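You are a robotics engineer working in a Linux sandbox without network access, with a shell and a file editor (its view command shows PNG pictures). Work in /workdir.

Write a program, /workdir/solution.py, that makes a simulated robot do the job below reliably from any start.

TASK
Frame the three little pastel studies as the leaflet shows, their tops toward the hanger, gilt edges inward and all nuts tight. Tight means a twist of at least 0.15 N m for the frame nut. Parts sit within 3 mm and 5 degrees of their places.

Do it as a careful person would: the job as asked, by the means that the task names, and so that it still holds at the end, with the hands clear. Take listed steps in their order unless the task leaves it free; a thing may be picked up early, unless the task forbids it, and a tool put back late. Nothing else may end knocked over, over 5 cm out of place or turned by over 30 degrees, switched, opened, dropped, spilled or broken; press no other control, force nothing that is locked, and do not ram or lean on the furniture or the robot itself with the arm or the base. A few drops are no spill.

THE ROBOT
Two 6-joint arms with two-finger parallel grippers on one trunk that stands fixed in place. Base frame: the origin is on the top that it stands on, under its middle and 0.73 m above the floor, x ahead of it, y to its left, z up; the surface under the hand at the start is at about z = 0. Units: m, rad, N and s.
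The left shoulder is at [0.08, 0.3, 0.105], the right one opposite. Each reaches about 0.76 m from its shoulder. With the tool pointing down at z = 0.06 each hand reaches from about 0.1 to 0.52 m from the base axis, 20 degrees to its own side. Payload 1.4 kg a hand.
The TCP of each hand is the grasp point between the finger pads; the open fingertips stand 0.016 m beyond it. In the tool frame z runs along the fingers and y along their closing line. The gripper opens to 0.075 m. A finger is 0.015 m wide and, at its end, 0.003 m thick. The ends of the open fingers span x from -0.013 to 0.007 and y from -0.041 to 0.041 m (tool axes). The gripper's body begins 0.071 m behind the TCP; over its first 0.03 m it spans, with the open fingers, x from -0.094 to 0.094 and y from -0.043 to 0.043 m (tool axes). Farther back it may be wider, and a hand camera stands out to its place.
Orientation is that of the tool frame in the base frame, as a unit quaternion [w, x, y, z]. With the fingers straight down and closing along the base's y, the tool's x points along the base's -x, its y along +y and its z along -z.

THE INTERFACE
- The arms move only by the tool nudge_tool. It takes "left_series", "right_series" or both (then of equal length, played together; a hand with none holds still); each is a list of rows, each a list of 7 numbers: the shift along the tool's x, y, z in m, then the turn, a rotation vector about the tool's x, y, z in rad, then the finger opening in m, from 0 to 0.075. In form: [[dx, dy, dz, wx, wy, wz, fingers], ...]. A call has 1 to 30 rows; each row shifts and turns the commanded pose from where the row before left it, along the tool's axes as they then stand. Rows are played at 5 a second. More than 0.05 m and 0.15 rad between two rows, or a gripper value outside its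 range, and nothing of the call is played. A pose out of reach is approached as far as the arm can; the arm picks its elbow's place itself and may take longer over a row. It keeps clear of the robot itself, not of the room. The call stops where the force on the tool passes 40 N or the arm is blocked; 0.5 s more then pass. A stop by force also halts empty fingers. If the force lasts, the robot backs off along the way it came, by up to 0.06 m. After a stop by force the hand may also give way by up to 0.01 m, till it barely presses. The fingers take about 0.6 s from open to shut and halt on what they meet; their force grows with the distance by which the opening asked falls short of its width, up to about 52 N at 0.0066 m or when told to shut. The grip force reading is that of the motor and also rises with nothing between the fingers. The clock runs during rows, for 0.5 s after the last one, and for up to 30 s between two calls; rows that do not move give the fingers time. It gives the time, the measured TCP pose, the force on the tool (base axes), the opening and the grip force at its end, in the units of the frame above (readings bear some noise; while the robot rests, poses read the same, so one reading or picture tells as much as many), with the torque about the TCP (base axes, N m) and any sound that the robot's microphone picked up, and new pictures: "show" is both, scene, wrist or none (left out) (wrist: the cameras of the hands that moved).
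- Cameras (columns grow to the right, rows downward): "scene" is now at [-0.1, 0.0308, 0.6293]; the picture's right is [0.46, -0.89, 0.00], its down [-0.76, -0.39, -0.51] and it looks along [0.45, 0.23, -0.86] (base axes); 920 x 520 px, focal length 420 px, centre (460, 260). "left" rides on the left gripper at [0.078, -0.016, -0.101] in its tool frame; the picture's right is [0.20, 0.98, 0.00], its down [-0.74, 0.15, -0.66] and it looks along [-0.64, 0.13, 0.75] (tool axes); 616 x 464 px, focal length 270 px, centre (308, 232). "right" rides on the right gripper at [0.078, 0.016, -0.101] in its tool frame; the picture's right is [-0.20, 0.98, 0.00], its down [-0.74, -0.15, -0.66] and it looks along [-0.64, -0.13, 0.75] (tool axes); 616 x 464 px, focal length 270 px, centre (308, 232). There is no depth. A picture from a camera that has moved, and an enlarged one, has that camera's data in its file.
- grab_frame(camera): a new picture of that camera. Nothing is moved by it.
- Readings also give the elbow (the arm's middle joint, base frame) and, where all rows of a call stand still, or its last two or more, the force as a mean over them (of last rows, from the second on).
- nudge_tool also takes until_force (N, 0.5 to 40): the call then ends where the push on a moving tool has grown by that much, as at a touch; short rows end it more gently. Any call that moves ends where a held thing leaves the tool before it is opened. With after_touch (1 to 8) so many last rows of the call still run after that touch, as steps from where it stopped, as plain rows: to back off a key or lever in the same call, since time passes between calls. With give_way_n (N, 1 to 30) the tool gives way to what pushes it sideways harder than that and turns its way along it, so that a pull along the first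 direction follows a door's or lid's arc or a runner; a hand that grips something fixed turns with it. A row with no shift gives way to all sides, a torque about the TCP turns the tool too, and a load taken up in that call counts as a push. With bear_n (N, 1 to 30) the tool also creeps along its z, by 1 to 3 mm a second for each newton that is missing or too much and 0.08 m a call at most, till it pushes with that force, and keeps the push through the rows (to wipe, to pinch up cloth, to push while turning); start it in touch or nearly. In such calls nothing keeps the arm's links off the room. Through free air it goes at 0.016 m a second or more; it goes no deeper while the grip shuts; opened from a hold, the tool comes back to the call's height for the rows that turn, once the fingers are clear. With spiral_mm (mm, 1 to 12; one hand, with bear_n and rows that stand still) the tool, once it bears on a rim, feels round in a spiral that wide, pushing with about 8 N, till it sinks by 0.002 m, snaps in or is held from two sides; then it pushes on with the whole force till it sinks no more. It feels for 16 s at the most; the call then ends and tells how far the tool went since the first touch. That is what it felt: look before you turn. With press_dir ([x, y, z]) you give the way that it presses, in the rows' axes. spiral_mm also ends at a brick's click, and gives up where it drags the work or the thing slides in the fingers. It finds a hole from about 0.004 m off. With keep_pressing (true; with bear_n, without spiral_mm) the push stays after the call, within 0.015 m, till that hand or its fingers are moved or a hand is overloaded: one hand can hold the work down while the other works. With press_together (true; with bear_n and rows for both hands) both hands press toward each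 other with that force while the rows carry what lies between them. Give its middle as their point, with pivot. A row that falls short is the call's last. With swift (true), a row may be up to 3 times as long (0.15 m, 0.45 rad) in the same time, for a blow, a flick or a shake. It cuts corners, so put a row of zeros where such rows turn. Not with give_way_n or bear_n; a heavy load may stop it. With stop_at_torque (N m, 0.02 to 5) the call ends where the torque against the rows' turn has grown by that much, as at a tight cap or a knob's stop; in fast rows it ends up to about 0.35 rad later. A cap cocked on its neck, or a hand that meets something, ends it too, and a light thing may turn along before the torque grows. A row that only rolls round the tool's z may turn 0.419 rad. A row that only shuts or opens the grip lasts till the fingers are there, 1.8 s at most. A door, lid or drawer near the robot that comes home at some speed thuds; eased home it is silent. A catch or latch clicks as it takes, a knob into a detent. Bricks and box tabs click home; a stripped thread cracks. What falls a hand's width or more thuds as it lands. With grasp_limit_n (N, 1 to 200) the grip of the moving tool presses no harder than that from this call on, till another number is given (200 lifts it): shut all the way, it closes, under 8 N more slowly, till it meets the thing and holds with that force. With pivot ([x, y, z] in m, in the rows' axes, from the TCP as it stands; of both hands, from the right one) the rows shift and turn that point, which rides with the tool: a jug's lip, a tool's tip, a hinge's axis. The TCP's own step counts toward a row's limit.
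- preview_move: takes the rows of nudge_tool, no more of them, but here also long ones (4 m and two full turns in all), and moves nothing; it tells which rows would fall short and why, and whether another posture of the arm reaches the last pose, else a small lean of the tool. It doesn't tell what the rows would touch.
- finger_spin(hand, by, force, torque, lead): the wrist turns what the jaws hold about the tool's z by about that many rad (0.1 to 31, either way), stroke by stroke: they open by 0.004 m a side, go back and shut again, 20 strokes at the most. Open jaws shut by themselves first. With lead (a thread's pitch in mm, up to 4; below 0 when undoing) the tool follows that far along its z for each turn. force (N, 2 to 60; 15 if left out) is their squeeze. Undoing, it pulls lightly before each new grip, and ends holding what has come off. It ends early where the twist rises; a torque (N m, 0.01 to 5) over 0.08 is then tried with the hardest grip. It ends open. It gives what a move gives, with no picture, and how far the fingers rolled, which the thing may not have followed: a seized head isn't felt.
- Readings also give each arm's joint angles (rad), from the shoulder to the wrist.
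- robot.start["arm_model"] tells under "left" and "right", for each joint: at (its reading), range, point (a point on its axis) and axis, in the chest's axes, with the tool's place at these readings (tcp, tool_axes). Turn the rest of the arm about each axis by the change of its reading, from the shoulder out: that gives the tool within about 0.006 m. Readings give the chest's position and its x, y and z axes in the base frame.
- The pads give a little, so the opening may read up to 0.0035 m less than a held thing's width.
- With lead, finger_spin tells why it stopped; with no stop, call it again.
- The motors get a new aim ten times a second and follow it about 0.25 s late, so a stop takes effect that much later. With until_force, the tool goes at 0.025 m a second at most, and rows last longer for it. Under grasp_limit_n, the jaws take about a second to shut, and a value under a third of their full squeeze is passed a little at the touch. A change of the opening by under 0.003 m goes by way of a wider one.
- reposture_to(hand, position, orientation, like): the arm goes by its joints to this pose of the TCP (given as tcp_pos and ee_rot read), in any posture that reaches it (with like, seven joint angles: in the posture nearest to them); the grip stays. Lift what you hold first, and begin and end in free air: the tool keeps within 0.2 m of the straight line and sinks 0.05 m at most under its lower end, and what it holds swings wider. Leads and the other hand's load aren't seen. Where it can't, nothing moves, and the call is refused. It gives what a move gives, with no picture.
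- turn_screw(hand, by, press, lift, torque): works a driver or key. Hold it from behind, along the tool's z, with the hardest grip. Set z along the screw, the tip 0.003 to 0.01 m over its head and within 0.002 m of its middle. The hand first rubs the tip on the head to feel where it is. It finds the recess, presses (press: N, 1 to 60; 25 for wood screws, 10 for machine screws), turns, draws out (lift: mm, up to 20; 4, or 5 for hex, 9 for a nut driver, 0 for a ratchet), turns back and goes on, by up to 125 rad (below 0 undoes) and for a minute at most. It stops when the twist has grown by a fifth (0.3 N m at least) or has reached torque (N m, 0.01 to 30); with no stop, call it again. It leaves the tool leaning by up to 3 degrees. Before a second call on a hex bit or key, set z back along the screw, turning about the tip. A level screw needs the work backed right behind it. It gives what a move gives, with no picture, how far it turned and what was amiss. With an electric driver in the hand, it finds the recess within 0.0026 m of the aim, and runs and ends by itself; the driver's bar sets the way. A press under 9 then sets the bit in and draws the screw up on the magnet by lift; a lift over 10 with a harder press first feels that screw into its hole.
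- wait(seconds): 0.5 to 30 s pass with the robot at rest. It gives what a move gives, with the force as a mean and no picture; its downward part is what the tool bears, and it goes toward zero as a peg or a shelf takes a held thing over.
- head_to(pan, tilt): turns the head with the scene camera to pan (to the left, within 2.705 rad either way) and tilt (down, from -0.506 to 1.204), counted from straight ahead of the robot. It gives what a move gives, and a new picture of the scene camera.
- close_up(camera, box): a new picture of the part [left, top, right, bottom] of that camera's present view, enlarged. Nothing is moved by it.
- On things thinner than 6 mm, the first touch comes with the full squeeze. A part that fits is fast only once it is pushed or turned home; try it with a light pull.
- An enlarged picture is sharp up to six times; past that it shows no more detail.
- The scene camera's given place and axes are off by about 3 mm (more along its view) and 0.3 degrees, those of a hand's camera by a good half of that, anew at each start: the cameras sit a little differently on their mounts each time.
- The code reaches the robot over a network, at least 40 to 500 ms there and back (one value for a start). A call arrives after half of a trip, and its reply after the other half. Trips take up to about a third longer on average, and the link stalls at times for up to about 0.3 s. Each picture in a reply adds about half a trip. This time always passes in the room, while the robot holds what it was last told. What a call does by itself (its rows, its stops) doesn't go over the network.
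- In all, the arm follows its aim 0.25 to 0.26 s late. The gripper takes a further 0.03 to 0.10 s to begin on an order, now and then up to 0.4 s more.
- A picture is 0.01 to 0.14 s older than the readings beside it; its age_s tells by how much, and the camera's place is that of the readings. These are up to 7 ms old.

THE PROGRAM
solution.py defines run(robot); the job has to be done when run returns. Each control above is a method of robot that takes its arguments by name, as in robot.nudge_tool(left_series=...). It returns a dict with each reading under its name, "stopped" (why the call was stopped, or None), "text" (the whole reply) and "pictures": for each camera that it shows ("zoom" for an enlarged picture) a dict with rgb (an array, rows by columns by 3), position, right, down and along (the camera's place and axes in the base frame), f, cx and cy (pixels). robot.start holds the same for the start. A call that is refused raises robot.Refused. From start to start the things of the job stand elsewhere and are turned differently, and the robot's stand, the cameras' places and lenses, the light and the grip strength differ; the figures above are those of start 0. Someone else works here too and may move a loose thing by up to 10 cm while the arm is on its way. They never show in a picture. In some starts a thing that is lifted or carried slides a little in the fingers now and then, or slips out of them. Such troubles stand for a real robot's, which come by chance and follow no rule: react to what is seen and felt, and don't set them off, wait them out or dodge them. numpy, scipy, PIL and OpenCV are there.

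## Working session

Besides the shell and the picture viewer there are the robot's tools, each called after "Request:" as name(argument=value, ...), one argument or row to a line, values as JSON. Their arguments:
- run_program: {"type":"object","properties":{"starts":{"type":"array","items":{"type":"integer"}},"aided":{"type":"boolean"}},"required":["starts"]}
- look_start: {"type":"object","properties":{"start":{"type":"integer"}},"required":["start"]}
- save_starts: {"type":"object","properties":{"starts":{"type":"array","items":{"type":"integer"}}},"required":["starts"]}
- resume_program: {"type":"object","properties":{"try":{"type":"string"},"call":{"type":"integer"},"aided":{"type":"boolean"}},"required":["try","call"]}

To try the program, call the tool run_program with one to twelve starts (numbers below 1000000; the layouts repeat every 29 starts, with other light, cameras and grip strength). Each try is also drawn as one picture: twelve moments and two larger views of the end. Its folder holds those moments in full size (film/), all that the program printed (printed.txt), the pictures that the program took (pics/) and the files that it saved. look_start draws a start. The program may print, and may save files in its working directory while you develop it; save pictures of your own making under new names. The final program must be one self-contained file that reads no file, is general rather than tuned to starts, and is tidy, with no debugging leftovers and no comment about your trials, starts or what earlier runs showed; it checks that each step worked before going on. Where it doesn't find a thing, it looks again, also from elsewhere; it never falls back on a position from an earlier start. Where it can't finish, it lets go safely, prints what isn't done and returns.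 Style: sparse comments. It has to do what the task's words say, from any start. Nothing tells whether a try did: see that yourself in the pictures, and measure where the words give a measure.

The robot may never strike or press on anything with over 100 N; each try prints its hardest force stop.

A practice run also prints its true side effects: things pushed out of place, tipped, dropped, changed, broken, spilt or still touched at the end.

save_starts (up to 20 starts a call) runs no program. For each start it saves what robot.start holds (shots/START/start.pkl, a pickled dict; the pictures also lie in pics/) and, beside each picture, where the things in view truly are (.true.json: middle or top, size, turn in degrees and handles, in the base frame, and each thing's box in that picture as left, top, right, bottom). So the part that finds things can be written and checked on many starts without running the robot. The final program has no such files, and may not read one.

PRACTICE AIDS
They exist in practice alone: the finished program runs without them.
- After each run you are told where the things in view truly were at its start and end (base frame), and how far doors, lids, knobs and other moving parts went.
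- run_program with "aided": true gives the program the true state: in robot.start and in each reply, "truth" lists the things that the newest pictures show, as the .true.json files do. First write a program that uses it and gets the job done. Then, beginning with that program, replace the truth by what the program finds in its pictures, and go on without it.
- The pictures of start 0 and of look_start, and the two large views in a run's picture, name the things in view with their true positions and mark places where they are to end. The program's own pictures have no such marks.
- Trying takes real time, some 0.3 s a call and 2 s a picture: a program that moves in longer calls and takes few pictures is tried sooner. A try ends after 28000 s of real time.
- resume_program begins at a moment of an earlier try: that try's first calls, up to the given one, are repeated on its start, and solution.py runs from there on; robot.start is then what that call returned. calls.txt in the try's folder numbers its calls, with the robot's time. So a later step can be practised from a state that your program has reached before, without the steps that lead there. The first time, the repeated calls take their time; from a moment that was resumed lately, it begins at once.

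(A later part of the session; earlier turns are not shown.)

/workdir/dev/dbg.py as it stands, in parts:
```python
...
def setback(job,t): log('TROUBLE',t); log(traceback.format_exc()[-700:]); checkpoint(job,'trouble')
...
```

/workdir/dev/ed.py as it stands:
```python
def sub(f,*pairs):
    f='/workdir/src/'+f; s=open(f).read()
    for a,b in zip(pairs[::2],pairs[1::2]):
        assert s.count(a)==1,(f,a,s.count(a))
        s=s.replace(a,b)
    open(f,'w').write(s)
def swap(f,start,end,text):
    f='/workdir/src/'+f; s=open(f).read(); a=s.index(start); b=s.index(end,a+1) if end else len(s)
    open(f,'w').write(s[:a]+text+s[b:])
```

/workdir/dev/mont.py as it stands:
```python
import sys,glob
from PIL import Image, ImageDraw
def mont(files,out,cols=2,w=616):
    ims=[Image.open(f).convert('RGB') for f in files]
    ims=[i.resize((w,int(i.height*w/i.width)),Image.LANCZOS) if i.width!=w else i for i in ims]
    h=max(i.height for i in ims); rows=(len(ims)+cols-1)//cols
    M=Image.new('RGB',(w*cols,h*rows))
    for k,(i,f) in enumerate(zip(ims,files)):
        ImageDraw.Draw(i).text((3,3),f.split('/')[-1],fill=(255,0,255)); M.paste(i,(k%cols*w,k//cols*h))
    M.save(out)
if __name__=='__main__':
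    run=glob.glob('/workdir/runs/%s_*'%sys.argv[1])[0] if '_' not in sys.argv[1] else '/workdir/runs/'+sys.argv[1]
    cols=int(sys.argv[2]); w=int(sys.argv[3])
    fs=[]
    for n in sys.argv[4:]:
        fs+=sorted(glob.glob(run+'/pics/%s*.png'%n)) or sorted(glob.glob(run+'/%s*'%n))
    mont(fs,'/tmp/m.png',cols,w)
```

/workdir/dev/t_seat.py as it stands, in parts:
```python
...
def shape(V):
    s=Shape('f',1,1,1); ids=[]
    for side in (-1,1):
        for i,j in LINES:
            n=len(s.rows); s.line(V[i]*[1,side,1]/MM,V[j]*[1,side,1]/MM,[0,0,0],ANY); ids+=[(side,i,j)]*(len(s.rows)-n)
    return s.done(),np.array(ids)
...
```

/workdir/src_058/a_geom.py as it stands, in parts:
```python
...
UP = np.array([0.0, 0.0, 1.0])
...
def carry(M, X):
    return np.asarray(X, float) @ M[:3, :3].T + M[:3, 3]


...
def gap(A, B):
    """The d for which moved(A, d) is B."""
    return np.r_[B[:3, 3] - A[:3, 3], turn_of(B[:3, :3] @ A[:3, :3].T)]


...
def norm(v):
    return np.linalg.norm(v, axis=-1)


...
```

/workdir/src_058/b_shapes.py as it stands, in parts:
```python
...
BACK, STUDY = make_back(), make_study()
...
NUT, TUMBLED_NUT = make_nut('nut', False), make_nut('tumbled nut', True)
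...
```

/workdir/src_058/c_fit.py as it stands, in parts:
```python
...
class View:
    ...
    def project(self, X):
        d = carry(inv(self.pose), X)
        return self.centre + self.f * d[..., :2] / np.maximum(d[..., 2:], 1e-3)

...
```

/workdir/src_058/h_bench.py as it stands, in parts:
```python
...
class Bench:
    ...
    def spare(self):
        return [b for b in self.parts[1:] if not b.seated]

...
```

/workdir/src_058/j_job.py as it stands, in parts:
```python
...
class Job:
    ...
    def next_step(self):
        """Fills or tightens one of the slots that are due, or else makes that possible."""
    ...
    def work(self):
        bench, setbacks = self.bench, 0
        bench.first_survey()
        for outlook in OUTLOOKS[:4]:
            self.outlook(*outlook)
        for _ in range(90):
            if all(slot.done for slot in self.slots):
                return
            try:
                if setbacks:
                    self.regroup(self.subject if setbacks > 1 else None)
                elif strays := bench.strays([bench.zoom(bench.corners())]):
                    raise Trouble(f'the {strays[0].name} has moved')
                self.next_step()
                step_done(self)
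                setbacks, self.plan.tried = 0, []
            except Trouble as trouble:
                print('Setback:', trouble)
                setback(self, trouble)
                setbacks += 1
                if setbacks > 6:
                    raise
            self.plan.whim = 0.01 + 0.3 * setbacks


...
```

View /workdir/runs/058_start151/film.png

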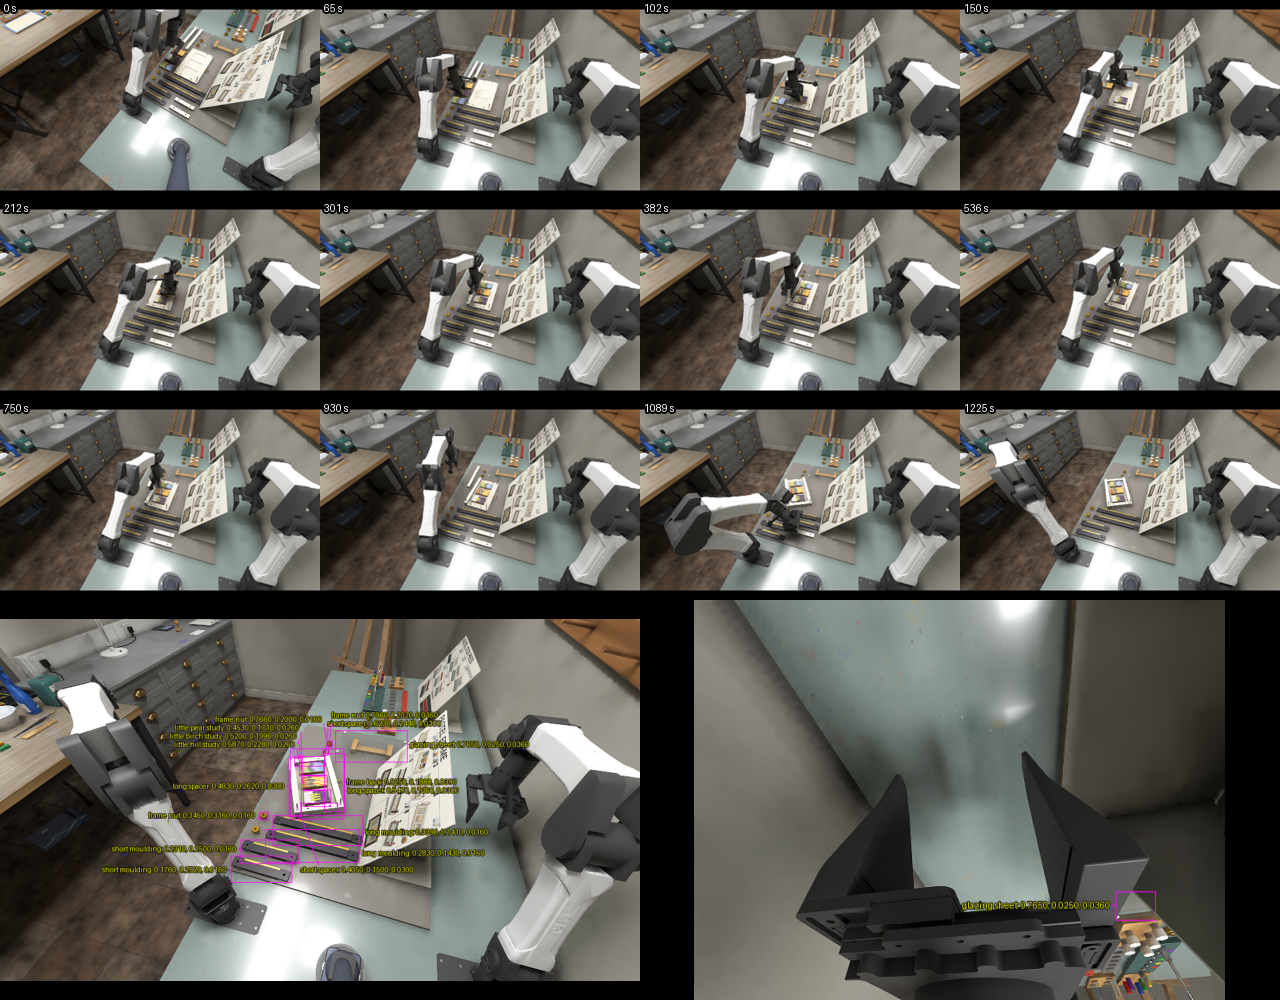

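```bash
cd /workdir; python3 dev/mont.py 058_start151 3 620 883_ 892_ 904_ 884_ 893_ 909_; sed -n '/    def place(/,/    def tighten/p' src/j_job.py
```

```text
    def place(self, slot, part, grip, place):
        bench, hand = self.bench, self.hand
        self.take(part, grip)
        hand.go([raised(hand.pose, 12 * MM)], step=8 * MM)
        self.travel(self.hand_for(place, slot.entry + (16 if part.shape is NUT else 12) * MM))
        if part.shape is GLAZING:
            bench.study(part, loose(3 * MM, 1.2 * DEG))
            self.hold = part.local if part.support > 0.85 else self.hold
        self.inspect(slot)
        (self.seat_study if part.shape is STUDY else self.thread)(slot, place)
        self.let_go(part)
        nominal = min(slot.poses, key=lambda M: norm(gap(M, place)))
        for _ in range(5):
            miss = self.check_seat(slot, part, nominal)
            if part.shape is STUDY:
                # A study that rests on its pocket's rim is taken up again, if the fingers get at it.
                good = norm(miss).max() < 2.8 * MM or norm(miss.mean(0)) < 3 * MM and not self.plan.placing(slot, part)
            else:
                good = miss[:, 2].max() < (9 if part.shape is NUT else 2.2) * MM and norm(miss[:, :2]).max() < 3.5 * MM
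            if good:
                slot.part, part.seated = part, True
                play = gap(nominal, part.local) * [1, 1, 0, 0, 0, 1] * min(1, 1 * MM / norm(miss[:, :2]).max())
                part.local = raised(moved(nominal, play), NUT_RUN * (part.shape is NUT))
            if good or part.shape in (STUDY, NUT):
                return
            self.press_home(part, part.shape.holes[miss[:, 2].argmax()])

    def tighten(self, slot, way):
```

View /tmp/m.png

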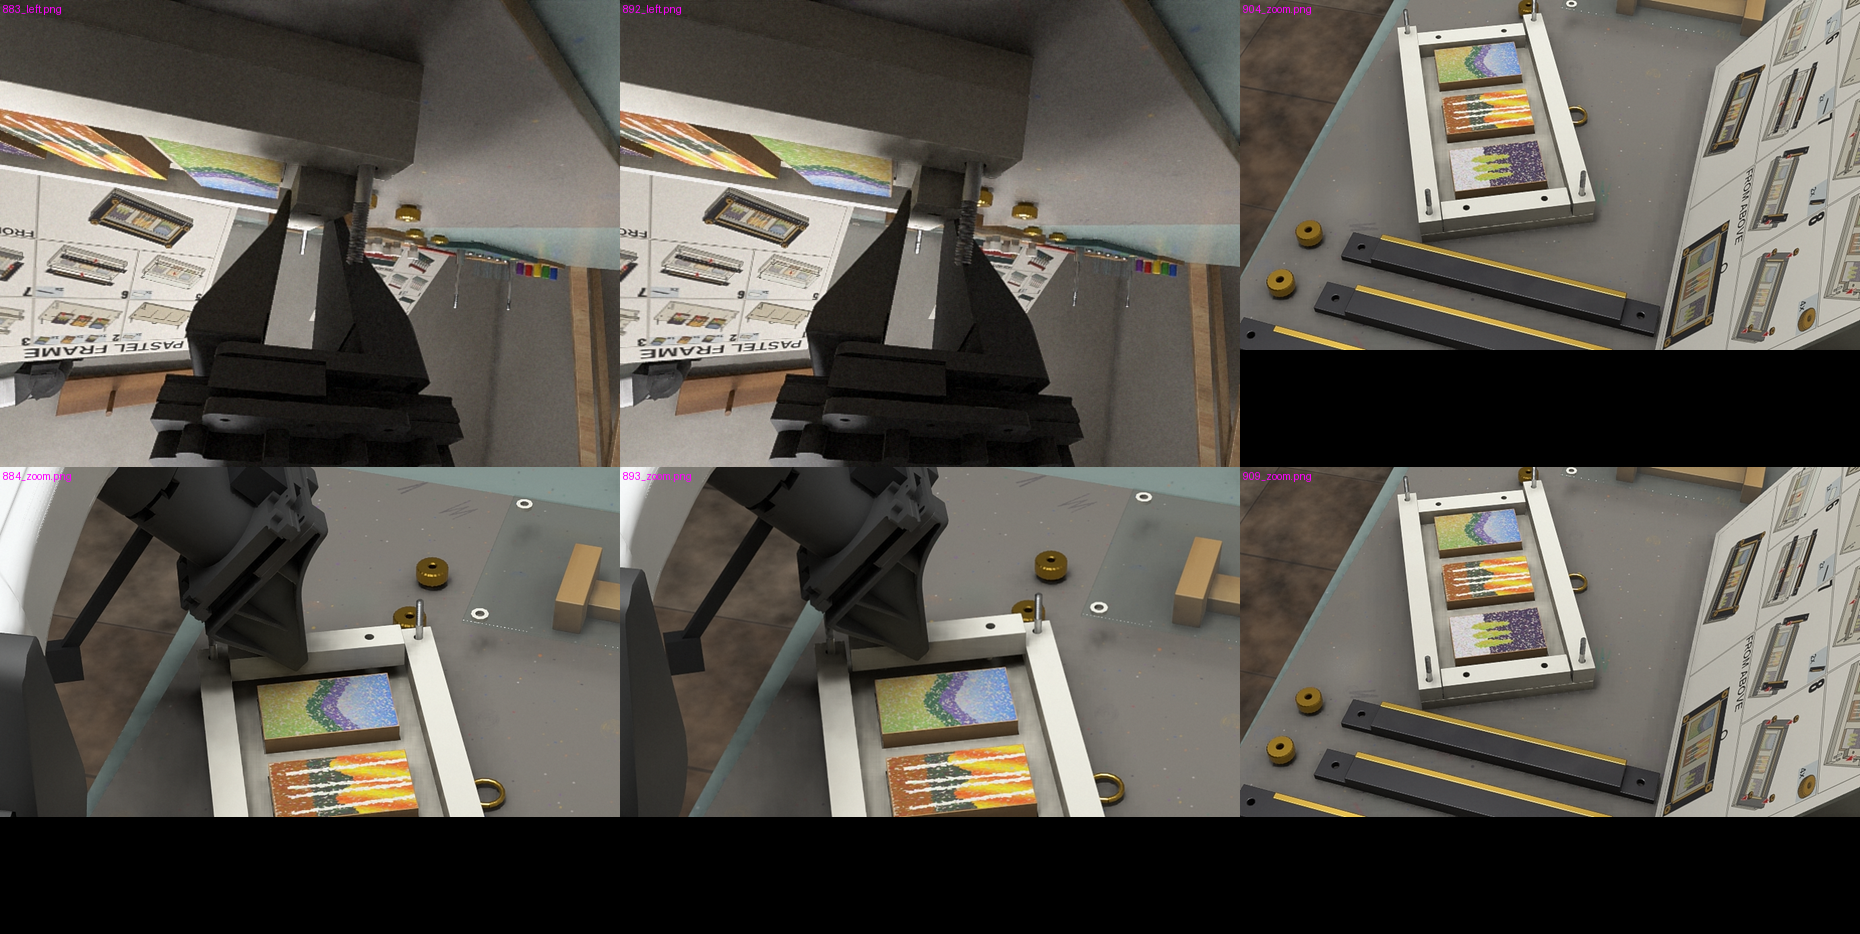

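```bash
cd /workdir/dev; python3 - <<'EOF'
from ed import *
sub('j_job.py',"""        nominal = min(slot.poses, key=lambda M: norm(gap(M, place)))
        for _ in range(5):
""","""        self.confirm(slot, part, min(slot.poses, key=lambda M: norm(gap(M, place))))

    def confirm(self, slot, part, nominal):
        \"\"\"Counts a part as seated once it is seen to be, pressing it home if it hangs on its guides.\"\"\"
        for _ in range(5):
""","""    def tighten(self, slot, way):
""","""    def adopt(self):
        \"\"\"Confirms a bar or the glazing that has come to lie on its guides in a setback.\"\"\"
        bench, stage = self.bench, min(slot.stage for slot in self.slots if not slot.done)
        for slot, part in itertools.product(self.slots, bench.spare()):
            if slot.stage == stage and not slot.part and part.shape is slot.shape and part.shape not in (STUDY, NUT):
                seen = bench.wide.project(carry(part.pose, part.shape.holes))
                for nominal in slot.poses:
                    ways = carry(bench.back.pose @ nominal, part.shape.holes) + np.linspace([0 * UP], [max(slot.ledge, 0) * UP], 8)
                    if norm(bench.wide.project(ways) - seen).min(0).max() < 3:
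                        return self.confirm(slot, part, nominal)

    def tighten(self, slot, way):
""","""                self.next_step()
""","""                if setbacks % 2:
                    self.adopt()
                self.next_step()
""")
EOF
sed -n '/    def work/,/^def run/p' ../src/j_job.py; cat fake.py | head -40; cat ../runs/058_start151/pics/904_zoom.json; ls ../runs/058_start151/pics | grep -i scene.json
```

```text
    def work(self):
        bench, setbacks = self.bench, 0
        bench.first_survey()
        for outlook in OUTLOOKS[:4]:
            self.outlook(*outlook)
        for _ in range(90):
            if all(slot.done for slot in self.slots):
                return
            try:
                if setbacks:
                    self.regroup(self.subject if setbacks > 1 else None)
                elif strays := bench.strays([bench.zoom(bench.corners())]):
                    raise Trouble(f'the {strays[0].name} has moved')
                if setbacks % 2:
                    self.adopt()
                self.next_step()
                step_done(self)
                setbacks, self.plan.tried = 0, []
            except Trouble as trouble:
                print('Setback:', trouble)
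                setback(self, trouble)
                setbacks += 1
                if setbacks > 6:
                    raise
            self.plan.whim = 0.01 + 0.3 * setbacks


def run(robot):
"""offline: planning from a saved start"""
from lib import *
import lib
lib.log=print
def offline(s=0,x=None):
    class R: start=pickle.load(open(f'/workdir/shots/{s}/start.pkl','rb'))
    job=Job(R); b=job.bench
    t=json.load(open(f'/workdir/shots/{s}/pics/000_scene.true.json'))['things']; B=truth_bodies(t)
    back=B[0].pose
    B.append(Body(NUT,back@flat(-0.235,0.162,0)))
    for p in b.parts:
        o=next(o for o in B if o.shape is p.shape and (p.shape is not STUDY or p.name in o.name)); B.remove(o); p.pose=o.pose
    b.leaflet.pose=back@flat(-0.056,-0.157,0); b.rest.pose=raised(b.parts[12].pose,-0.026)
    b.mark_area()
    if x is not None: b.hand.calibration.x[:len(x)]=x
    return job
{"position": [-0.0843, 0.0194, 0.643], "right": [0.2479, -0.9688, 0.0], "down": [-0.7275, -0.1862, -0.6604], "along": [0.6397, 0.1637, -0.751], "f": 1313.2, "cx": 399.6, "cy": 263.7, "age_s": 0.037}000_scene.json
002_scene.json
```

```bash
cd /workdir; cmp solution.py dev/solution_058.py && echo same; diff -ru src_058 src; ls runs | tail -20; wc -l solution.py
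```

```text
same
diff -ru src_058/j_job.py src/j_job.py
--- src_058/j_job.py	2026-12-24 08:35:06.699088508 +0000
+++ src/j_job.py	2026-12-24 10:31:16.158969582 +0000
@@ -391,7 +391,10 @@
         self.inspect(slot)
         (self.seat_study if part.shape is STUDY else self.thread)(slot, place)
         self.let_go(part)
-        nominal = min(slot.poses, key=lambda M: norm(gap(M, place)))
+        self.confirm(slot, part, min(slot.poses, key=lambda M: norm(gap(M, place))))
+
+    def confirm(self, slot, part, nominal):
+        """Counts a part as seated once it is seen to be, pressing it home if it hangs on its guides."""
         for _ in range(5):
             miss = self.check_seat(slot, part, nominal)
             if part.shape is STUDY:
@@ -407,6 +410,17 @@
                 return
             self.press_home(part, part.shape.holes[miss[:, 2].argmax()])
 
+    def adopt(self):
+        """Confirms a bar or the glazing that has come to lie on its guides in a setback."""
+        bench, stage = self.bench, min(slot.stage for slot in self.slots if not slot.done)
+        for slot, part in itertools.product(self.slots, bench.spare()):
+            if slot.stage == stage and not slot.part and part.shape is slot.shape and part.shape not in (STUDY, NUT):
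+                seen = bench.wide.project(carry(part.pose, part.shape.holes))
+                for nominal in slot.poses:
+                    ways = carry(bench.back.pose @ nominal, part.shape.holes) + np.linspace([0 * UP], [max(slot.ledge, 0) * UP], 8)
+                    if norm(bench.wide.project(ways) - seen).min(0).max() < 3:
+                        return self.confirm(slot, part, nominal)
+
     def tighten(self, slot, way):
         """Turns the nut down stroke by stroke along way, till it holds against TWIST at the very start of one."""
         bench, hand, nut = self.bench, self.hand, slot.part
@@ -537,6 +551,8 @@
                     self.regroup(self.subject if setbacks > 1 else None)
                 elif strays := bench.strays([bench.zoom(bench.corners())]):
                     raise Trouble(f'the {strays[0].name} has moved')
+                if setbacks % 2:
+                    self.adopt()
                 self.next_step()
                 step_done(self)
                 setbacks, self.plan.tried = 0, []
056_start127
056_start128
056_start129
056_start131
056_start132
057_start120
057_start122
057_start127
058_start133
058_start134
058_start136
058_start137
058_start143
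058_start145
058_start148
058_start149
058_start151
058_start155
058_start159
058_start168
2362 solution.py
```

```bash
cd /workdir; cat src/j_job.py
```

```text
# ---------------------------------------------------------------- the job

SLIDE = np.diag([1.5 * MM, 0.4 * MM, 1 * MM, 0.3 * DEG, 4 * DEG, 0.3 * DEG]) ** 2
SAG = np.diag([0, 0, 4 * MM, 0, 0, 0]) ** 2
TWIST, NUT_RUN, PITCH = 0.22, 5 * MM, 0.8 * MM
OUTLOOKS = [(-14, 0.3, 0, 0), (-14, 0.27, -80, 0), (-14, 0.45, 0, 25), (-14, 0.35, 80, 0),
            (-10, 0.55, -10, 38), (-28, 0.5, -28, 32), (-35, 0.4, -35, 15), (-50, 0.28, -50, 0), (-14, 0.36, -90, 0)]
SEARCH = np.array([[x, y, 0] for x, y in ((0, 0), (0, 0), (0, 0), (1, 0), (-1, 0), (0, 1), (0, -1), (0, 0))]) * MM


class Job:
    def __init__(self, robot):
        self.bench = Bench(robot)
        self.hand, self.plan, self.slots = self.bench.hand, Planner(self.bench), make_slots()
        self.hold = self.origin = self.subject = None

    def rise(self):
        hand = self.hand
        hand.play([self.plan.lifted(hand.q, min(hand.pose[2, 3] + 30 * MM, 0.16))], step=10 * MM, still=1)

    def narrow(self, opening):
        """Shuts the empty fingers that far, once they are clear of whatever they may still stand round."""
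        self.rise()
        self.hand.grip(opening)
        if self.hand.width > opening + 2 * MM:
            raise Trouble('the fingers have caught on something')

    def travel(self, goal, opening=None):
        hand = self.hand
        hand.trim = np.zeros(6)
        if opening is not None and opening < hand.width - 2 * MM:
            self.narrow(opening)
        wide = hand.width if self.bench.held else max(hand.width, opening or 0)
        path = self.plan.route(hand.calibration.joints(goal), wide)
        steps = [15 * MM] + [(22 if self.bench.held else 35) * MM] * (len(path) - 2) + [10 * MM]
        hand.must(path, opening, step=steps, still=3)
        if hand.resync(3 * DEG):
            hand.must(path[-1:], step=10 * MM, still=3)

    def outlook(self, bearing, reach, yaw, pitch):
        """Takes the hand to a spot safely high up and learns the arm's errors from what its camera shows there."""
        hand = self.hand
        spot = hand.chain.foot * [1, 1, 0] + spin(2, bearing * DEG) @ [reach, 0, 0.125]
        hand.must([hand.calibration.joints(frame(spin(2, yaw * DEG) @ spin(1, -pitch * DEG) @ DOWN, spot))], still=3)
        view = self.bench.wrist_view()
        self.bench.look(views=[view])
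        return view

    def regroup(self, doubted=None):
        """Takes the arm away and surveys the table; what the head doesn't see is sought with the hand's camera."""
        bench = self.bench
        self.withdraw()
        if doubted in bench.spare() and doubted.local is not None:
            bench.question(doubted)
        missing = bench.survey_again()
        for outlook in OUTLOOKS[::-1]:
            missing = missing and bench.recover([self.outlook(*outlook)], missing)
        if missing:
            raise Trouble('not found: ' + ', '.join(b.name for b in missing))

    def reach_for(self, part, grip, load):
        """Brings the open fingers round part, which rides on load or is it."""
        bench, hand = self.bench, self.hand
        opening = self.plan.opening_for(bench.relief(part), part.pose @ grip.taken, part.shape)
        if not opening:
            raise Trouble(f'no room for the fingers at the {part.name}')
        self.travel(part.pose @ grip.taken @ BACK_OFF, opening)
        if not bench.study(load, loose(5 * MM, 4 * DEG) if load.askew else lying(2 * MM, 1 * DEG)):
            raise Trouble(f'the {part.name} is not where it was')
        goal = part.pose @ grip.taken
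        if part.shape is GLAZING:
            hand.settle(goal @ BACK_OFF, PAD[None], 1.5 * MM, 0, 4)
            hand.go(between(hand.pose, goal), step=8 * MM)
            hand.settle(goal, PAD[None], 1.5 * MM, 0, 3)
        else:
            hand.go(between(hand.pose, raised(goal, 4 * MM)), step=10 * MM)
            hand.settle(goal, PAD[None], 1.2 * MM, 4 * MM, 5)
        log('around', part.name, fd(gap(goal, hand.pose)))
        if part.shape is not GLAZING and (carry(hand.pose, PAD) - carry(goal, PAD))[2] > 4.5 * MM:
            raise Trouble(f'the fingers do not get down round the {part.name}')

    def scoop(self, sheet, grip):
        """Lifts the glazing's edge on the lower finger till it lies along the fingers."""
        hand = self.hand
        angle = 0.6 * norm(turn_of(grip.taken[:3, :3] @ grip.held[:3, :3].T))
        goal = sheet.pose @ tipped(grip.held, angle, REST.size[1] / 2) @ grip.held
        hand.go(between(hand.pose, raised(goal, 8 * MM)), step=6 * MM)
        hand.settle(goal, PAD[None], 3 * MM, 0, 3)
        log('scooped', fd(gap(goal, hand.pose))); truth('glaz')

    def take(self, part, grip, load=None):
        """Shuts the fingers on part; load is what then comes along."""
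        bench, hand, load = self.bench, self.hand, load or part
        self.subject = part
        self.plan.tried.append(part.pose @ grip.taken)
        self.reach_for(part, grip, load)
        if part.shape is GLAZING:
            self.scoop(part, grip)
        hand.grip(0)
        log('grip', part.name, hand.width, fd(gap(part.pose @ grip.held, hand.pose)))
        if abs(hand.width - girth(part.shape) + 1 * MM) > 4 * MM:
            raise Trouble(f'missed the {part.name}')
        if part.shape in SPACERS and not part.seated and part.sideways != (hand.width < part.shape.size[2]):
            part.sideways = not part.sideways
            raise Trouble(f"the {part.name} lies {'on its side' if part.sideways else 'upright'}")
        bench.held = load
        if part.shape is GLAZING:
            part.pose = hand.pose @ inv(grip.held)
        elif part is load:
            bench.study(part, lying(1.5 * MM, 1 * DEG, 0.2 * MM, 0.1 * DEG))
        self.origin, load.askew = load.pose, False
        load.attach(hand.body)
        self.hold = load.local

    def let_go(self, part, spare=7 * MM):
        """Opens the fingers and draws them out."""
        bench, hand = self.bench, self.hand
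        if bench.held:
            bench.held.attach(None)
            bench.held = None
        hand.grip(girth(part.shape) + spare)
        away = hand.pose @ BACK_OFF
        if part.shape is GLAZING:
            # Sinking on the way out lowers the sheet's edge with the wedge of the lower finger.
            away = raised(swung(away, 3 * DEG * unit(np.cross(UP, away[:3, 2])), away[:3, 3]), -7 * MM)
        elif part.sideways:
            away[2, 3] = hand.pose[2, 3]
        hand.go(between(hand.pose, away), step=12 * MM)

    def slide(self, load, part, grip, end):
        """Holds part and leads load over the mat to end."""
        bench, hand = self.bench, self.hand
        self.take(part, grip, load)
        load.attach(None)
        bench.held = None
        hold = inv(part.pose) @ hand.pose
        last = np.inf
        for _ in range(10):
            load.pose = flat(*load.pose[:2, 3], MAT, yaw_of(load.pose))
            left = gap(load.pose, end)
            way = norm(left[:2]) + abs(left[5]) * load.shape.size[0] / 2
            log('sliding', load.name, fmt(load.pose), 'left', fd(left), hand.force, hand.torque, hand.width)
            if way < (5 if load is bench.back else 12) * MM or way > last - 1 * MM:
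                break
            last = way
            leg = moved(load.pose, left * min(1, (0.05 if load is bench.back else 0.15) / way))
            before, grasp = hand.pose, moved(part.pose @ hold, gap(part.pose @ hold, hand.pose) * [1, 1, 0, 0, 0, 1])
            hand.go(between(load.pose, leg) @ inv(load.pose) @ grasp, step=8 * MM)
            load.pose = hand.pose @ inv(before) @ load.pose
            load.pose = flat(*load.pose[:2, 3], MAT, yaw_of(load.pose))
            seen = load.shape is NUT or bench.study(load, lying(3 * MM, 3 * DEG), 1.0)
            if not seen or abs(hand.width - girth(part.shape)) > 5 * MM:
                raise Trouble(f'the {load.name} did not follow')
        hand.must([hand.q], step=4 * MM)
        self.let_go(part)
        bench.study(load, lying(3 * MM, 1.5 * DEG))

    def rake(self, nut, hook, stroke):
        """Draws a nut over the mat with the shut fingers laid over its far edge."""
        bench, hand, self.subject = self.bench, self.hand, nut
        self.travel(raised(hook, 20 * MM), 0)
        start, offset = nut.pose[:3, 3], hook[:3, 3] - nut.pose[:3, 3]
        for rise in (10 * MM, 0):
            if not bench.study(nut, lying(2 * MM, 1 * DEG)):
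                raise Trouble('the nut is not where it was')
            hook = frame(hook[:3, :3], nut.pose[:3, 3] + offset)
            hand.settle(raised(hook, 5 * MM), PAD[None], 2 * MM, rise, 7)
        log('over nut', fd(gap(hook, hand.pose)), hand.force)
        hand.go([raised(hook, -9 * MM)], step=3 * MM)
        log('on nut', fd(gap(hook, hand.pose)), hand.force)
        before = hand.pose[:3, 3]
        hand.go(raised(between(hook, moved(hook, stroke)), -9 * MM), step=4 * MM)
        log('raked', fd(gap(moved(hook, stroke), hand.pose)), hand.force)
        nut.pose = moved(nut.pose, (hand.pose[:3, 3] - before) * [1, 1, 0])
        hand.trim = np.zeros(6)
        hand.go([raised(hand.pose, 35 * MM)], step=6 * MM, still=2)
        self.regroup(nut)
        if (nut.pose[:3, 3] - start) @ unit(stroke) < 5 * MM:
            raise Trouble('the nut did not follow')

    def set_upright(self, part):
        """Lays a tumbled nut or spacer down again, turned by up to a quarter."""
        way = self.plan.rolling(part) if part.sideways else self.plan.righting(part)
        if not way:
            far = not part.sideways and norm(part.pose[:3, 3] - self.hand.chain.foot) > 0.42
            way = far and self.plan.raking(part)
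            if not way:
                raise Trouble(f'no way to set the {part.name} upright')
            return self.rake(part, *way)
        log('PLAN right', fmt(part.pose), fmt(part.pose @ way[0].taken), fmt(way[1]), fmt(way[1] @ way[0].taken))
        self.take(part, way[0])
        self.origin = way[1]
        self.put_back(part)
        part.local, part.sideways = None, False
        self.regroup()

    def slip_doubt(self):
        """How the held part may have slid, and turned about the pads."""
        hand, part, lever = self.hand, self.bench.held, np.eye(6)
        lever[:3, 3:] = np.cross(np.eye(3), part.pose[:3, 3] - carry(hand.pose, PAD)).T
        return lever @ in_axes(hand.pose, SLIDE) @ lever.T + (loose(2 * MM, 0.8 * DEG) if part.shape is GLAZING else SAG)

    def inspect(self, slot):
        """Measures the held part against the back with both cameras; the part may have slid in the fingers."""
        bench, part, back = self.bench, self.bench.held, self.bench.back
        spots = np.vstack([carry(part.pose, part.shape.corners), carry(back.pose @ slot.poses[0], part.shape.corners)])
        views = [bench.wrist_view(), bench.zoom(spots)]
        part.local = self.hold
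        support, _ = bench.look({back: lying(2 * MM, 0.7 * DEG), part: loose(0.4 * MM, 0.25 * DEG)}, views)
        if support < 0.65:
            raise Trouble('lost sight of the frame')
        if part.support < 0.85:
            kept, agreed, part.local = part.local, part.support, self.hold
            before = views[0].project(carry(part.pose, part.shape.corners))
            fits = []
            for way in SWAY if part.shape is GLAZING else SWAY[:1]:
                part.local = self.hold @ frame(None, way * 6 * MM)
                bench.refit(part, self.slip_doubt(), views, (30 if part.shape is GLAZING else 20) * MM)
                fits.append((part.support, part.local))
            part.support, part.local = max(fits, key=lambda f: f[0])
            pixels = norm(views[0].project(carry(part.pose, part.shape.corners)) - before).max()
            log('slip?', fd(gap(self.hold, part.local)), agreed, part.support, pixels)
            if part.support > agreed + 0.05 and pixels > 2.5:
                self.hold = part.local
            else:
                part.local, part.support = kept, agreed
        if part.support < (0.45 if part.shape is NUT else 0.6):
            raise Trouble(f'lost sight of the {part.name} in the hand')

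    def hand_for(self, place, height=0.0):
        """The hand's pose that has the held part that high over the pose place on the back."""
        return raised(self.bench.back.pose @ place, height) @ inv(self.bench.held.local)

    def offsets(self, place, height=0.0):
        """How far the held part's marks are from there."""
        part = self.bench.held
        marks = marks_of(part.shape)
        return carry(part.pose, marks) - carry(raised(self.bench.back.pose @ place, height), marks)

    def line_up(self, slot, place, height, tolerance):
        """From a little higher, brings the held part to that height over place."""
        hand, part = self.hand, self.bench.held
        for attempt in range(3):
            hand.settle(self.hand_for(place, height), carry(part.local, marks_of(part.shape)), tolerance,
                        0 if attempt else 4 * MM, 5)
            before = self.offsets(place, height)
            if attempt and norm(surprise[:, :2]).max() < 1.5 * MM and norm(before[:, :2]).max() < 1.5 * tolerance:
                return
            self.inspect(slot)
            miss = self.offsets(place, height)
            surprise = miss - before
            log('lined up', mm(miss))
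            if norm(miss[:, :2]).max() < tolerance and np.abs(miss[:, 2]).max() < 2 * MM:
                return

    def seat_study(self, slot, place):
        bench, hand, part = self.bench, self.hand, self.bench.held
        inward = np.sign(place[:3, 2] * [1, 1, 0])
        start = moved(place, -2 * MM * inward)
        self.line_up(slot, start, slot.entry + 3 * MM, 0.8 * MM)
        hand.go([self.hand_for(start, -1.5 * MM)], step=2 * MM)
        log('down', fd(gap(bench.back.pose @ place, part.pose)), hand.force)
        for push in np.array([[2.5, 3, 0], [4.5, 5, 0], [5, 6.5, 0], [5, 8, 0]]) * MM:
            hand.go([self.hand_for(moved(place, push * inward), -1.5 * MM)], step=1.5 * MM)
            reached = (gap(place, inv(bench.back.pose) @ part.pose)[:3] * inward)[:2]
            log('slid', mm(reached), hand.force)
            if (reached > [-1.5 * MM, 1 * MM]).all():
                break

    def touch_down(self, slot, place, shift, height, tolerance):
        """Lowers the held part, that far off place, onto its guides; returns how high over their tips it then is."""
        entry, aim = slot.entry, moved(place, shift)
        self.line_up(slot, aim, entry + height, tolerance)
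        for depth in (8 * MM, 12 * MM):
            self.hand.go([self.hand_for(aim, entry - depth)], step=2.5 * MM)
            heights = self.offsets(place, entry)[:, 2]
            log('   read', mm(self.offsets(place, entry)))
            if heights.max() < -5 * MM and height < 5 * MM or heights.mean() > -1.5 * MM:
                break
        if slot.shape is NUT and heights.max() > -4 * MM and height < 5 * MM:
            self.shake_down(aim, entry - 7 * MM, entry - 9 * MM, 2.5 * MM)
< truncated lines 282-300 >
...hand's camera sees a nut; set down beside its bore, it feels the height of the stud.
            top = self.touch_down(slot, place, 5 * MM * (inv(bench.back.pose) @ hand.pose)[:3, 1], 8 * MM, 1.5 * MM)
            if top < -8 * MM:
                raise Trouble('the nut is not over its stud')
            self.lift_off(hand.pose @ hand.lens, top)
        for shift in SEARCH:
            top = self.touch_down(slot, place, shift, 3 * MM, (0.8 if slot.shape is NUT else 0.6) * MM)
            if top < -3.3 * MM:
                return
            self.lift_off(hand.pose @ hand.lens if slot.shape is NUT else bench.head.pose,
                          0.7 * np.clip(top + 0.5 * MM, -3 * MM, 3 * MM))
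        raise Trouble(f'the {slot.name} does not go on')

    def shake_down(self, place, start, end, width):
        """Lowers the held part while swaying it to and fro across its guides."""
        heights = np.maximum(np.linspace(start, 3 * end - 2 * start, len(SWAY)), end)
        self.hand.go([self.hand_for(moved(place, width * way), z) for way, z in zip(SWAY, heights)], step=4 * MM)

    def thread(self, slot, place):
        hand = self.hand
        self.engage(slot, place)
        hand.trim = np.zeros(6)
        if slot.shape is NUT:
            return
        ledge = slot.ledge
        for width in (2.5, 3.5, 2.5, 4.5) if ledge > 12 * MM else ():
            hand.settle(self.hand_for(place, ledge + 3 * MM), PAD[None], 1 * MM, 0, 2)
            self.shake_down(place, ledge + 2 * MM, ledge - 7 * MM, width * MM)
            log('   ledge read', mm(self.offsets(place, ledge)))
            self.inspect(slot)
            log('   ledge seen', mm(self.offsets(place, ledge)))
            if self.offsets(place, ledge)[:, 2].max() < -2.5 * MM:
                break
        else:
            if ledge > 12 * MM:
                return
        for _ in range(4):
            height = self.offsets(place)[:, 2].mean()
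            if height < 1.5 * MM:
                break
            self.shake_down(place, height, max(height - 14 * MM, -4 * MM), (2.5 if ledge < 12 * MM else 1) * MM)
            log('down', mm(self.offsets(place)), hand.force)

    def check_seat(self, slot, part, nominal):
        """Measures a part that was let go on its guides; returns how far its marks are from their places."""
        bench, marks = self.bench, marks_of(part.shape)
        part.attach(bench.back)
        guesses, part.local = [part.local], nominal
        views = [bench.wrist_view(), bench.zoom(carry(bench.back.pose, BACK.corners))]
        bench.look({bench.back: lying(2 * MM, 1 * DEG), part: loose(0.7 * MM, 0.3 * DEG)}, views)
        best = part.support + 0.03 * (part.shape is not STUDY), part.local
        if part.shape is STUDY:
            guesses, doubt = [nominal], loose(1.5 * MM, 2 * DEG)
        else:
            guesses += [hanging(nominal, marks, np.array(heights))
                        for heights in itertools.product((0, max(slot.ledge, 4 * MM)), repeat=len(marks))]
            doubt = in_axes(part.pose, np.diag([0.6 * MM, 0.6 * MM, 3 * MM, 1.5 * DEG, 1.5 * DEG, 0.3 * DEG]) ** 2)
        for part.local in guesses:
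            bench.refit(part, doubt, views, 6 * MM)
            log('      guess', mm(carry(part.local, marks)[:, 2] - nominal[2, 3]), '%.2f %d' % (part.support, part.seen))
            if part.support > best[0] or part.shape is STUDY:
                best = part.support, part.local
        part.support, part.local = best
        log('SEATED?', slot.name, mm(carry(part.local, marks) - carry(nominal, marks)), '%.2f %d' % (part.support, part.seen))
        truth(part.name)
        if part.support < 0.6:
            raise Trouble(f'lost sight of the {part.name}')
        return carry(part.local, marks) - carry(nominal, marks)

    def press_home(self, part, hole):
        """Rubs a part to and fro with shut fingers, near a hole that hangs on its guide."""
        bench, hand = self.bench, self.hand
        spot = hole - np.sign(hole) * [min(45 * MM, abs(hole[0])), 0, 0] + part.shape.size * UP
        poke = self.plan.poke(carry(part.pose, spot), part)
        if poke is None:
            raise Trouble(f'no way to press on the {part.name}')
        self.travel(raised(poke, 14 * MM), 0)
        bench.look()
        hand.settle(raised(poke, 3 * MM), PAD[None], 1.5 * MM, 4 * MM, 4)
        strokes = SWAY * [14 * MM, min(14 * MM, part.shape.size[1] / 2), 0] @ part.pose[:3, :3].T
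        hand.go([moved(raised(poke, -7 * MM), stroke) for stroke in strokes], step=5 * MM)
        hand.go([raised(poke, 25 * MM)], step=10 * MM, still=1)

    def place(self, slot, part, grip, place):
        bench, hand = self.bench, self.hand
        self.take(part, grip)
        hand.go([raised(hand.pose, 12 * MM)], step=8 * MM)
        self.travel(self.hand_for(place, slot.entry + (16 if part.shape is NUT else 12) * MM))
        if part.shape is GLAZING:
            bench.study(part, loose(3 * MM, 1.2 * DEG))
            self.hold = part.local if part.support > 0.85 else self.hold
        self.inspect(slot)
        (self.seat_study if part.shape is STUDY else self.thread)(slot, place)
        self.let_go(part)
        self.confirm(slot, part, min(slot.poses, key=lambda M: norm(gap(M, place))))

    def confirm(self, slot, part, nominal):
        """Counts a part as seated once it is seen to be, pressing it home if it hangs on its guides."""
        for _ in range(5):
            miss = self.check_seat(slot, part, nominal)
            if part.shape is STUDY:
                # A study that rests on its pocket's rim is taken up again, if the fingers get at it.
                good = norm(miss).max() < 2.8 * MM or norm(miss.mean(0)) < 3 * MM and not self.plan.placing(slot, part)
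            else:
                good = miss[:, 2].max() < (9 if part.shape is NUT else 2.2) * MM and norm(miss[:, :2]).max() < 3.5 * MM
            if good:
                slot.part, part.seated = part, True
                play = gap(nominal, part.local) * [1, 1, 0, 0, 0, 1] * min(1, 1 * MM / norm(miss[:, :2]).max())
                part.local = raised(moved(nominal, play), NUT_RUN * (part.shape is NUT))
            if good or part.shape in (STUDY, NUT):
                return
            self.press_home(part, part.shape.holes[miss[:, 2].argmax()])

    def adopt(self):
        """Confirms a bar or the glazing that has come to lie on its guides in a setback."""
        bench, stage = self.bench, min(slot.stage for slot in self.slots if not slot.done)
        for slot, part in itertools.product(self.slots, bench.spare()):
            if slot.stage == stage and not slot.part and part.shape is slot.shape and part.shape not in (STUDY, NUT):
                seen = bench.wide.project(carry(part.pose, part.shape.holes))
                for nominal in slot.poses:
                    ways = carry(bench.back.pose @ nominal, part.shape.holes) + np.linspace([0 * UP], [max(slot.ledge, 0) * UP], 8)
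                    if norm(bench.wide.project(ways) - seen).min(0).max() < 3:
                        return self.confirm(slot, part, nominal)

    def tighten(self, slot, way):
        """Turns the nut down stroke by stroke along way, till it holds against TWIST at the very start of one."""
        bench, hand, nut = self.bench, self.hand, slot.part
        self.travel(way[0] @ BACK_OFF, NUT_OPENING)
        first, snug, drift = slot.turns, False, 0.0
        for count in range(60):
            if count % 3 == 0 or drift > 3.5 * MM:
                if not bench.study(bench.back, lying(2 * MM, 1.5 * DEG)):
                    raise Trouble('lost sight of the frame')
                stud = (bench.back.pose @ slot.poses[0])[:2, 3]
                drift, way[:, :2, 3] = norm(stud - way[0, :2, 3]), stud
                hand.go(between(hand.pose, raised(way[0], 2 * MM)), step=10 * MM)
                hand.settle(raised(way[0], 2 * MM), PAD[None], 1.2 * MM, 0, 3)
                hand.trim = np.zeros(6)
            hand.grip(0)
            if abs(hand.width - girth(NUT) + 1 * MM) > 3.5 * MM:
                if not slot.turns:
                    slot.part, nut.seated, self.subject = None, False, nut
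                raise Trouble('missed the nut on its stud')
            free = not snug and slot.turns < 5
            stop = hand.play([hand.calibration.joints(M) for M in (way[:0:-2][::-1] if free else way[1:])],
                             step=(8 if snug else 35) * MM, stop_at_torque=TWIST, swift=free)
            reached = int(np.argmin([norm(gap(M, hand.pose)[3:]) for M in way]))
            log('stroke', count, reached, stop, hand.torque, hand.force, fd(gap(way[reached], hand.pose)), fmt(bench.back.pose))
            hand.grip(NUT_OPENING)
            if stop and 'torque' not in stop:
                raise Trouble(f'the arm stopped: {stop}')
            slot.turns += (STROKE[0] - STROKE[reached]) / (2 * np.pi)
            nut.local = raised(slot.poses[0], max(NUT_RUN - slot.turns * PITCH, 0))
            slot.tight, snug = bool(stop) and snug and reached < 4, bool(stop)
            if slot.tight or slot.turns > first + 12:
                break
            hand.go(raised(way[:reached + 1:3][::-1], 2 * MM), still=1, swift=True)
        hand.go(between(hand.pose, hand.pose @ BACK_OFF), step=12 * MM)
        if slot.tight and slot.turns * PITCH < 0.8 * NUT_RUN:
            slot.tight = self.check_seat(slot, nut, slot.poses[0])[0, 2] < 2.5 * MM
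        log('TIGHT', slot.tight, slot.turns)
        if not slot.tight:
            raise Trouble('the nut does not get tight')
        nut.local = slot.poses[0]

    def fetch(self, slots, anyway=False):
        """Brings nearer a part for one of the slots that is hard to take up; tells whether it did."""
        bench, plan = self.bench, self.plan
        distance = lambda part: norm(part.pose[:3, 3] - self.hand.chain.foot)
        for part in sorted(bench.spare(), key=distance):
            mine = [slot for slot in slots if slot.name == part.name]
            if not mine or part.shape is GLAZING or part.parent or not (anyway or awkward(part, plan.takeable(part))):
                continue
            way = plan.fetching(part, mine)
            if way:
                log('PLAN fetch', part.name, fmt(part.pose), fmt(way[2]), fmt(way[1].taken))
                self.slide(part, *way)
                return True
            way = plan.raking(part) if part.shape is NUT and distance(part) > 0.48 else None
            if way:
                log('PLAN rake', fmt(part.pose), fmt(way[0]), mm(way[1]))
                self.rake(part, *way)
                return True
        return False

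    def next_step(self):
        """Fills or tightens one of the slots that are due, or else makes that possible."""
        bench, plan = self.bench, self.plan
        for part in bench.spare():
            if part.shape is TUMBLED_NUT or part.sideways:
                return self.set_upright(part)
        slots = [slot for slot in self.slots if not slot.done]
        due = [slot for slot in slots if slot.stage == slots[0].stage and (slot.shape is not NUT or plan.stroke(slot) is not None)]
        for slot in due:
            if slot.part:
                log('PLAN tighten', fmt(slot.poses[0]), len(plan.stroke(slot)))
                return self.tighten(slot, plan.stroke(slot))
        ways = [(way, slot, part) for slot in due for part in bench.spare() if part.name == slot.name
                for way in [plan.placing(slot, part)] if way]
        best = min(ways, key=lambda w: (w[2].parent is None, w[0][0]), default=None)
        if (not best or best[0][0] > 3) and self.fetch(due):
            return
        handles = [b for b in bench.parts if b.seated and b.shape in (LONG_SPACER, LONG_MOULDING, SHORT_MOULDING)]
        balked = len(plan.tried) % 3 == 2  # after two grips in vain, the frame may lie better elsewhere
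        way = plan.shifting(slots, handles) if handles and (balked or not best) else None
        if way:
            log('PLAN shift', fmt(bench.back.pose), fmt(way[2]), way[0].name, fmt(way[0].local), fmt(way[1].taken))
            self.slide(bench.back, *way)
        elif best:
            (_, grip, place), slot, part = best
            log('PLAN place', slot.name, best[0][0], fmt(grip.taken), fmt(place))
            self.place(slot, part, grip, place)
        elif not self.fetch(due, True):
            raise Trouble(f'no way to bring the {slots[0].name} to its place')

    def put_back(self, part):
        """Returns the held part to where it was taken from."""
        hand, goal = self.hand, self.origin @ inv(part.local)
        hand.go([raised(hand.pose, 12 * MM)], step=6 * MM)
        self.travel(raised(goal, 12 * MM))
        self.bench.look()
        hand.settle(goal, PAD[None], 2 * MM, 10 * MM, 7)
        self.let_go(part)

    def withdraw(self):
        """Empties the hand without dropping anything and takes the arm out of the way."""
        bench, hand, part = self.bench, self.hand, self.bench.held
        hand.trim = np.zeros(6)
        if part and hand.width > 1 * MM:
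            with contextlib.suppress(Trouble):
                self.put_back(part)
        if bench.held:
            part.attach(None)
            part.local, bench.held = part.local if hand.width > 1 * MM else None, None
        if hand.width > hand.opening + 1 * MM:
            hand.play([], hand.width + 10 * MM, still=1)
        self.rise()
        hand.play([self.plan.lifted(hand.q, 0.16), PARKING], still=3)
        log('parked', (hand.q - hand.aim) / DEG)
        hand.resync(1.5 * DEG)

    def work(self):
        bench, setbacks = self.bench, 0
        bench.first_survey()
        for outlook in OUTLOOKS[:4]:
            self.outlook(*outlook)
        for _ in range(90):
            if all(slot.done for slot in self.slots):
                return
            try:
                if setbacks:
                    self.regroup(self.subject if setbacks > 1 else None)
                elif strays := bench.strays([bench.zoom(bench.corners())]):
                    raise Trouble(f'the {strays[0].name} has moved')
                if setbacks % 2:
                    self.adopt()
                self.next_step()
                step_done(self)
                setbacks, self.plan.tried = 0, []
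            except Trouble as trouble:
                print('Setback:', trouble)
                setback(self, trouble)
                setbacks += 1
                if setbacks > 6:
                    raise
            self.plan.whim = 0.01 + 0.3 * setbacks


def run(robot):
    job = Job(robot)
    try:
        job.work()
    except Exception as trouble:
        print('Giving up:', trouble)
        setback(job, trouble)
    job.withdraw()
    left = [slot.name if slot.part is None else 'tightening a nut' for slot in job.slots if not slot.done]
    print('Not done: ' + ', '.join(left) if left else 'The studies are framed and all four nuts are tight.')
```

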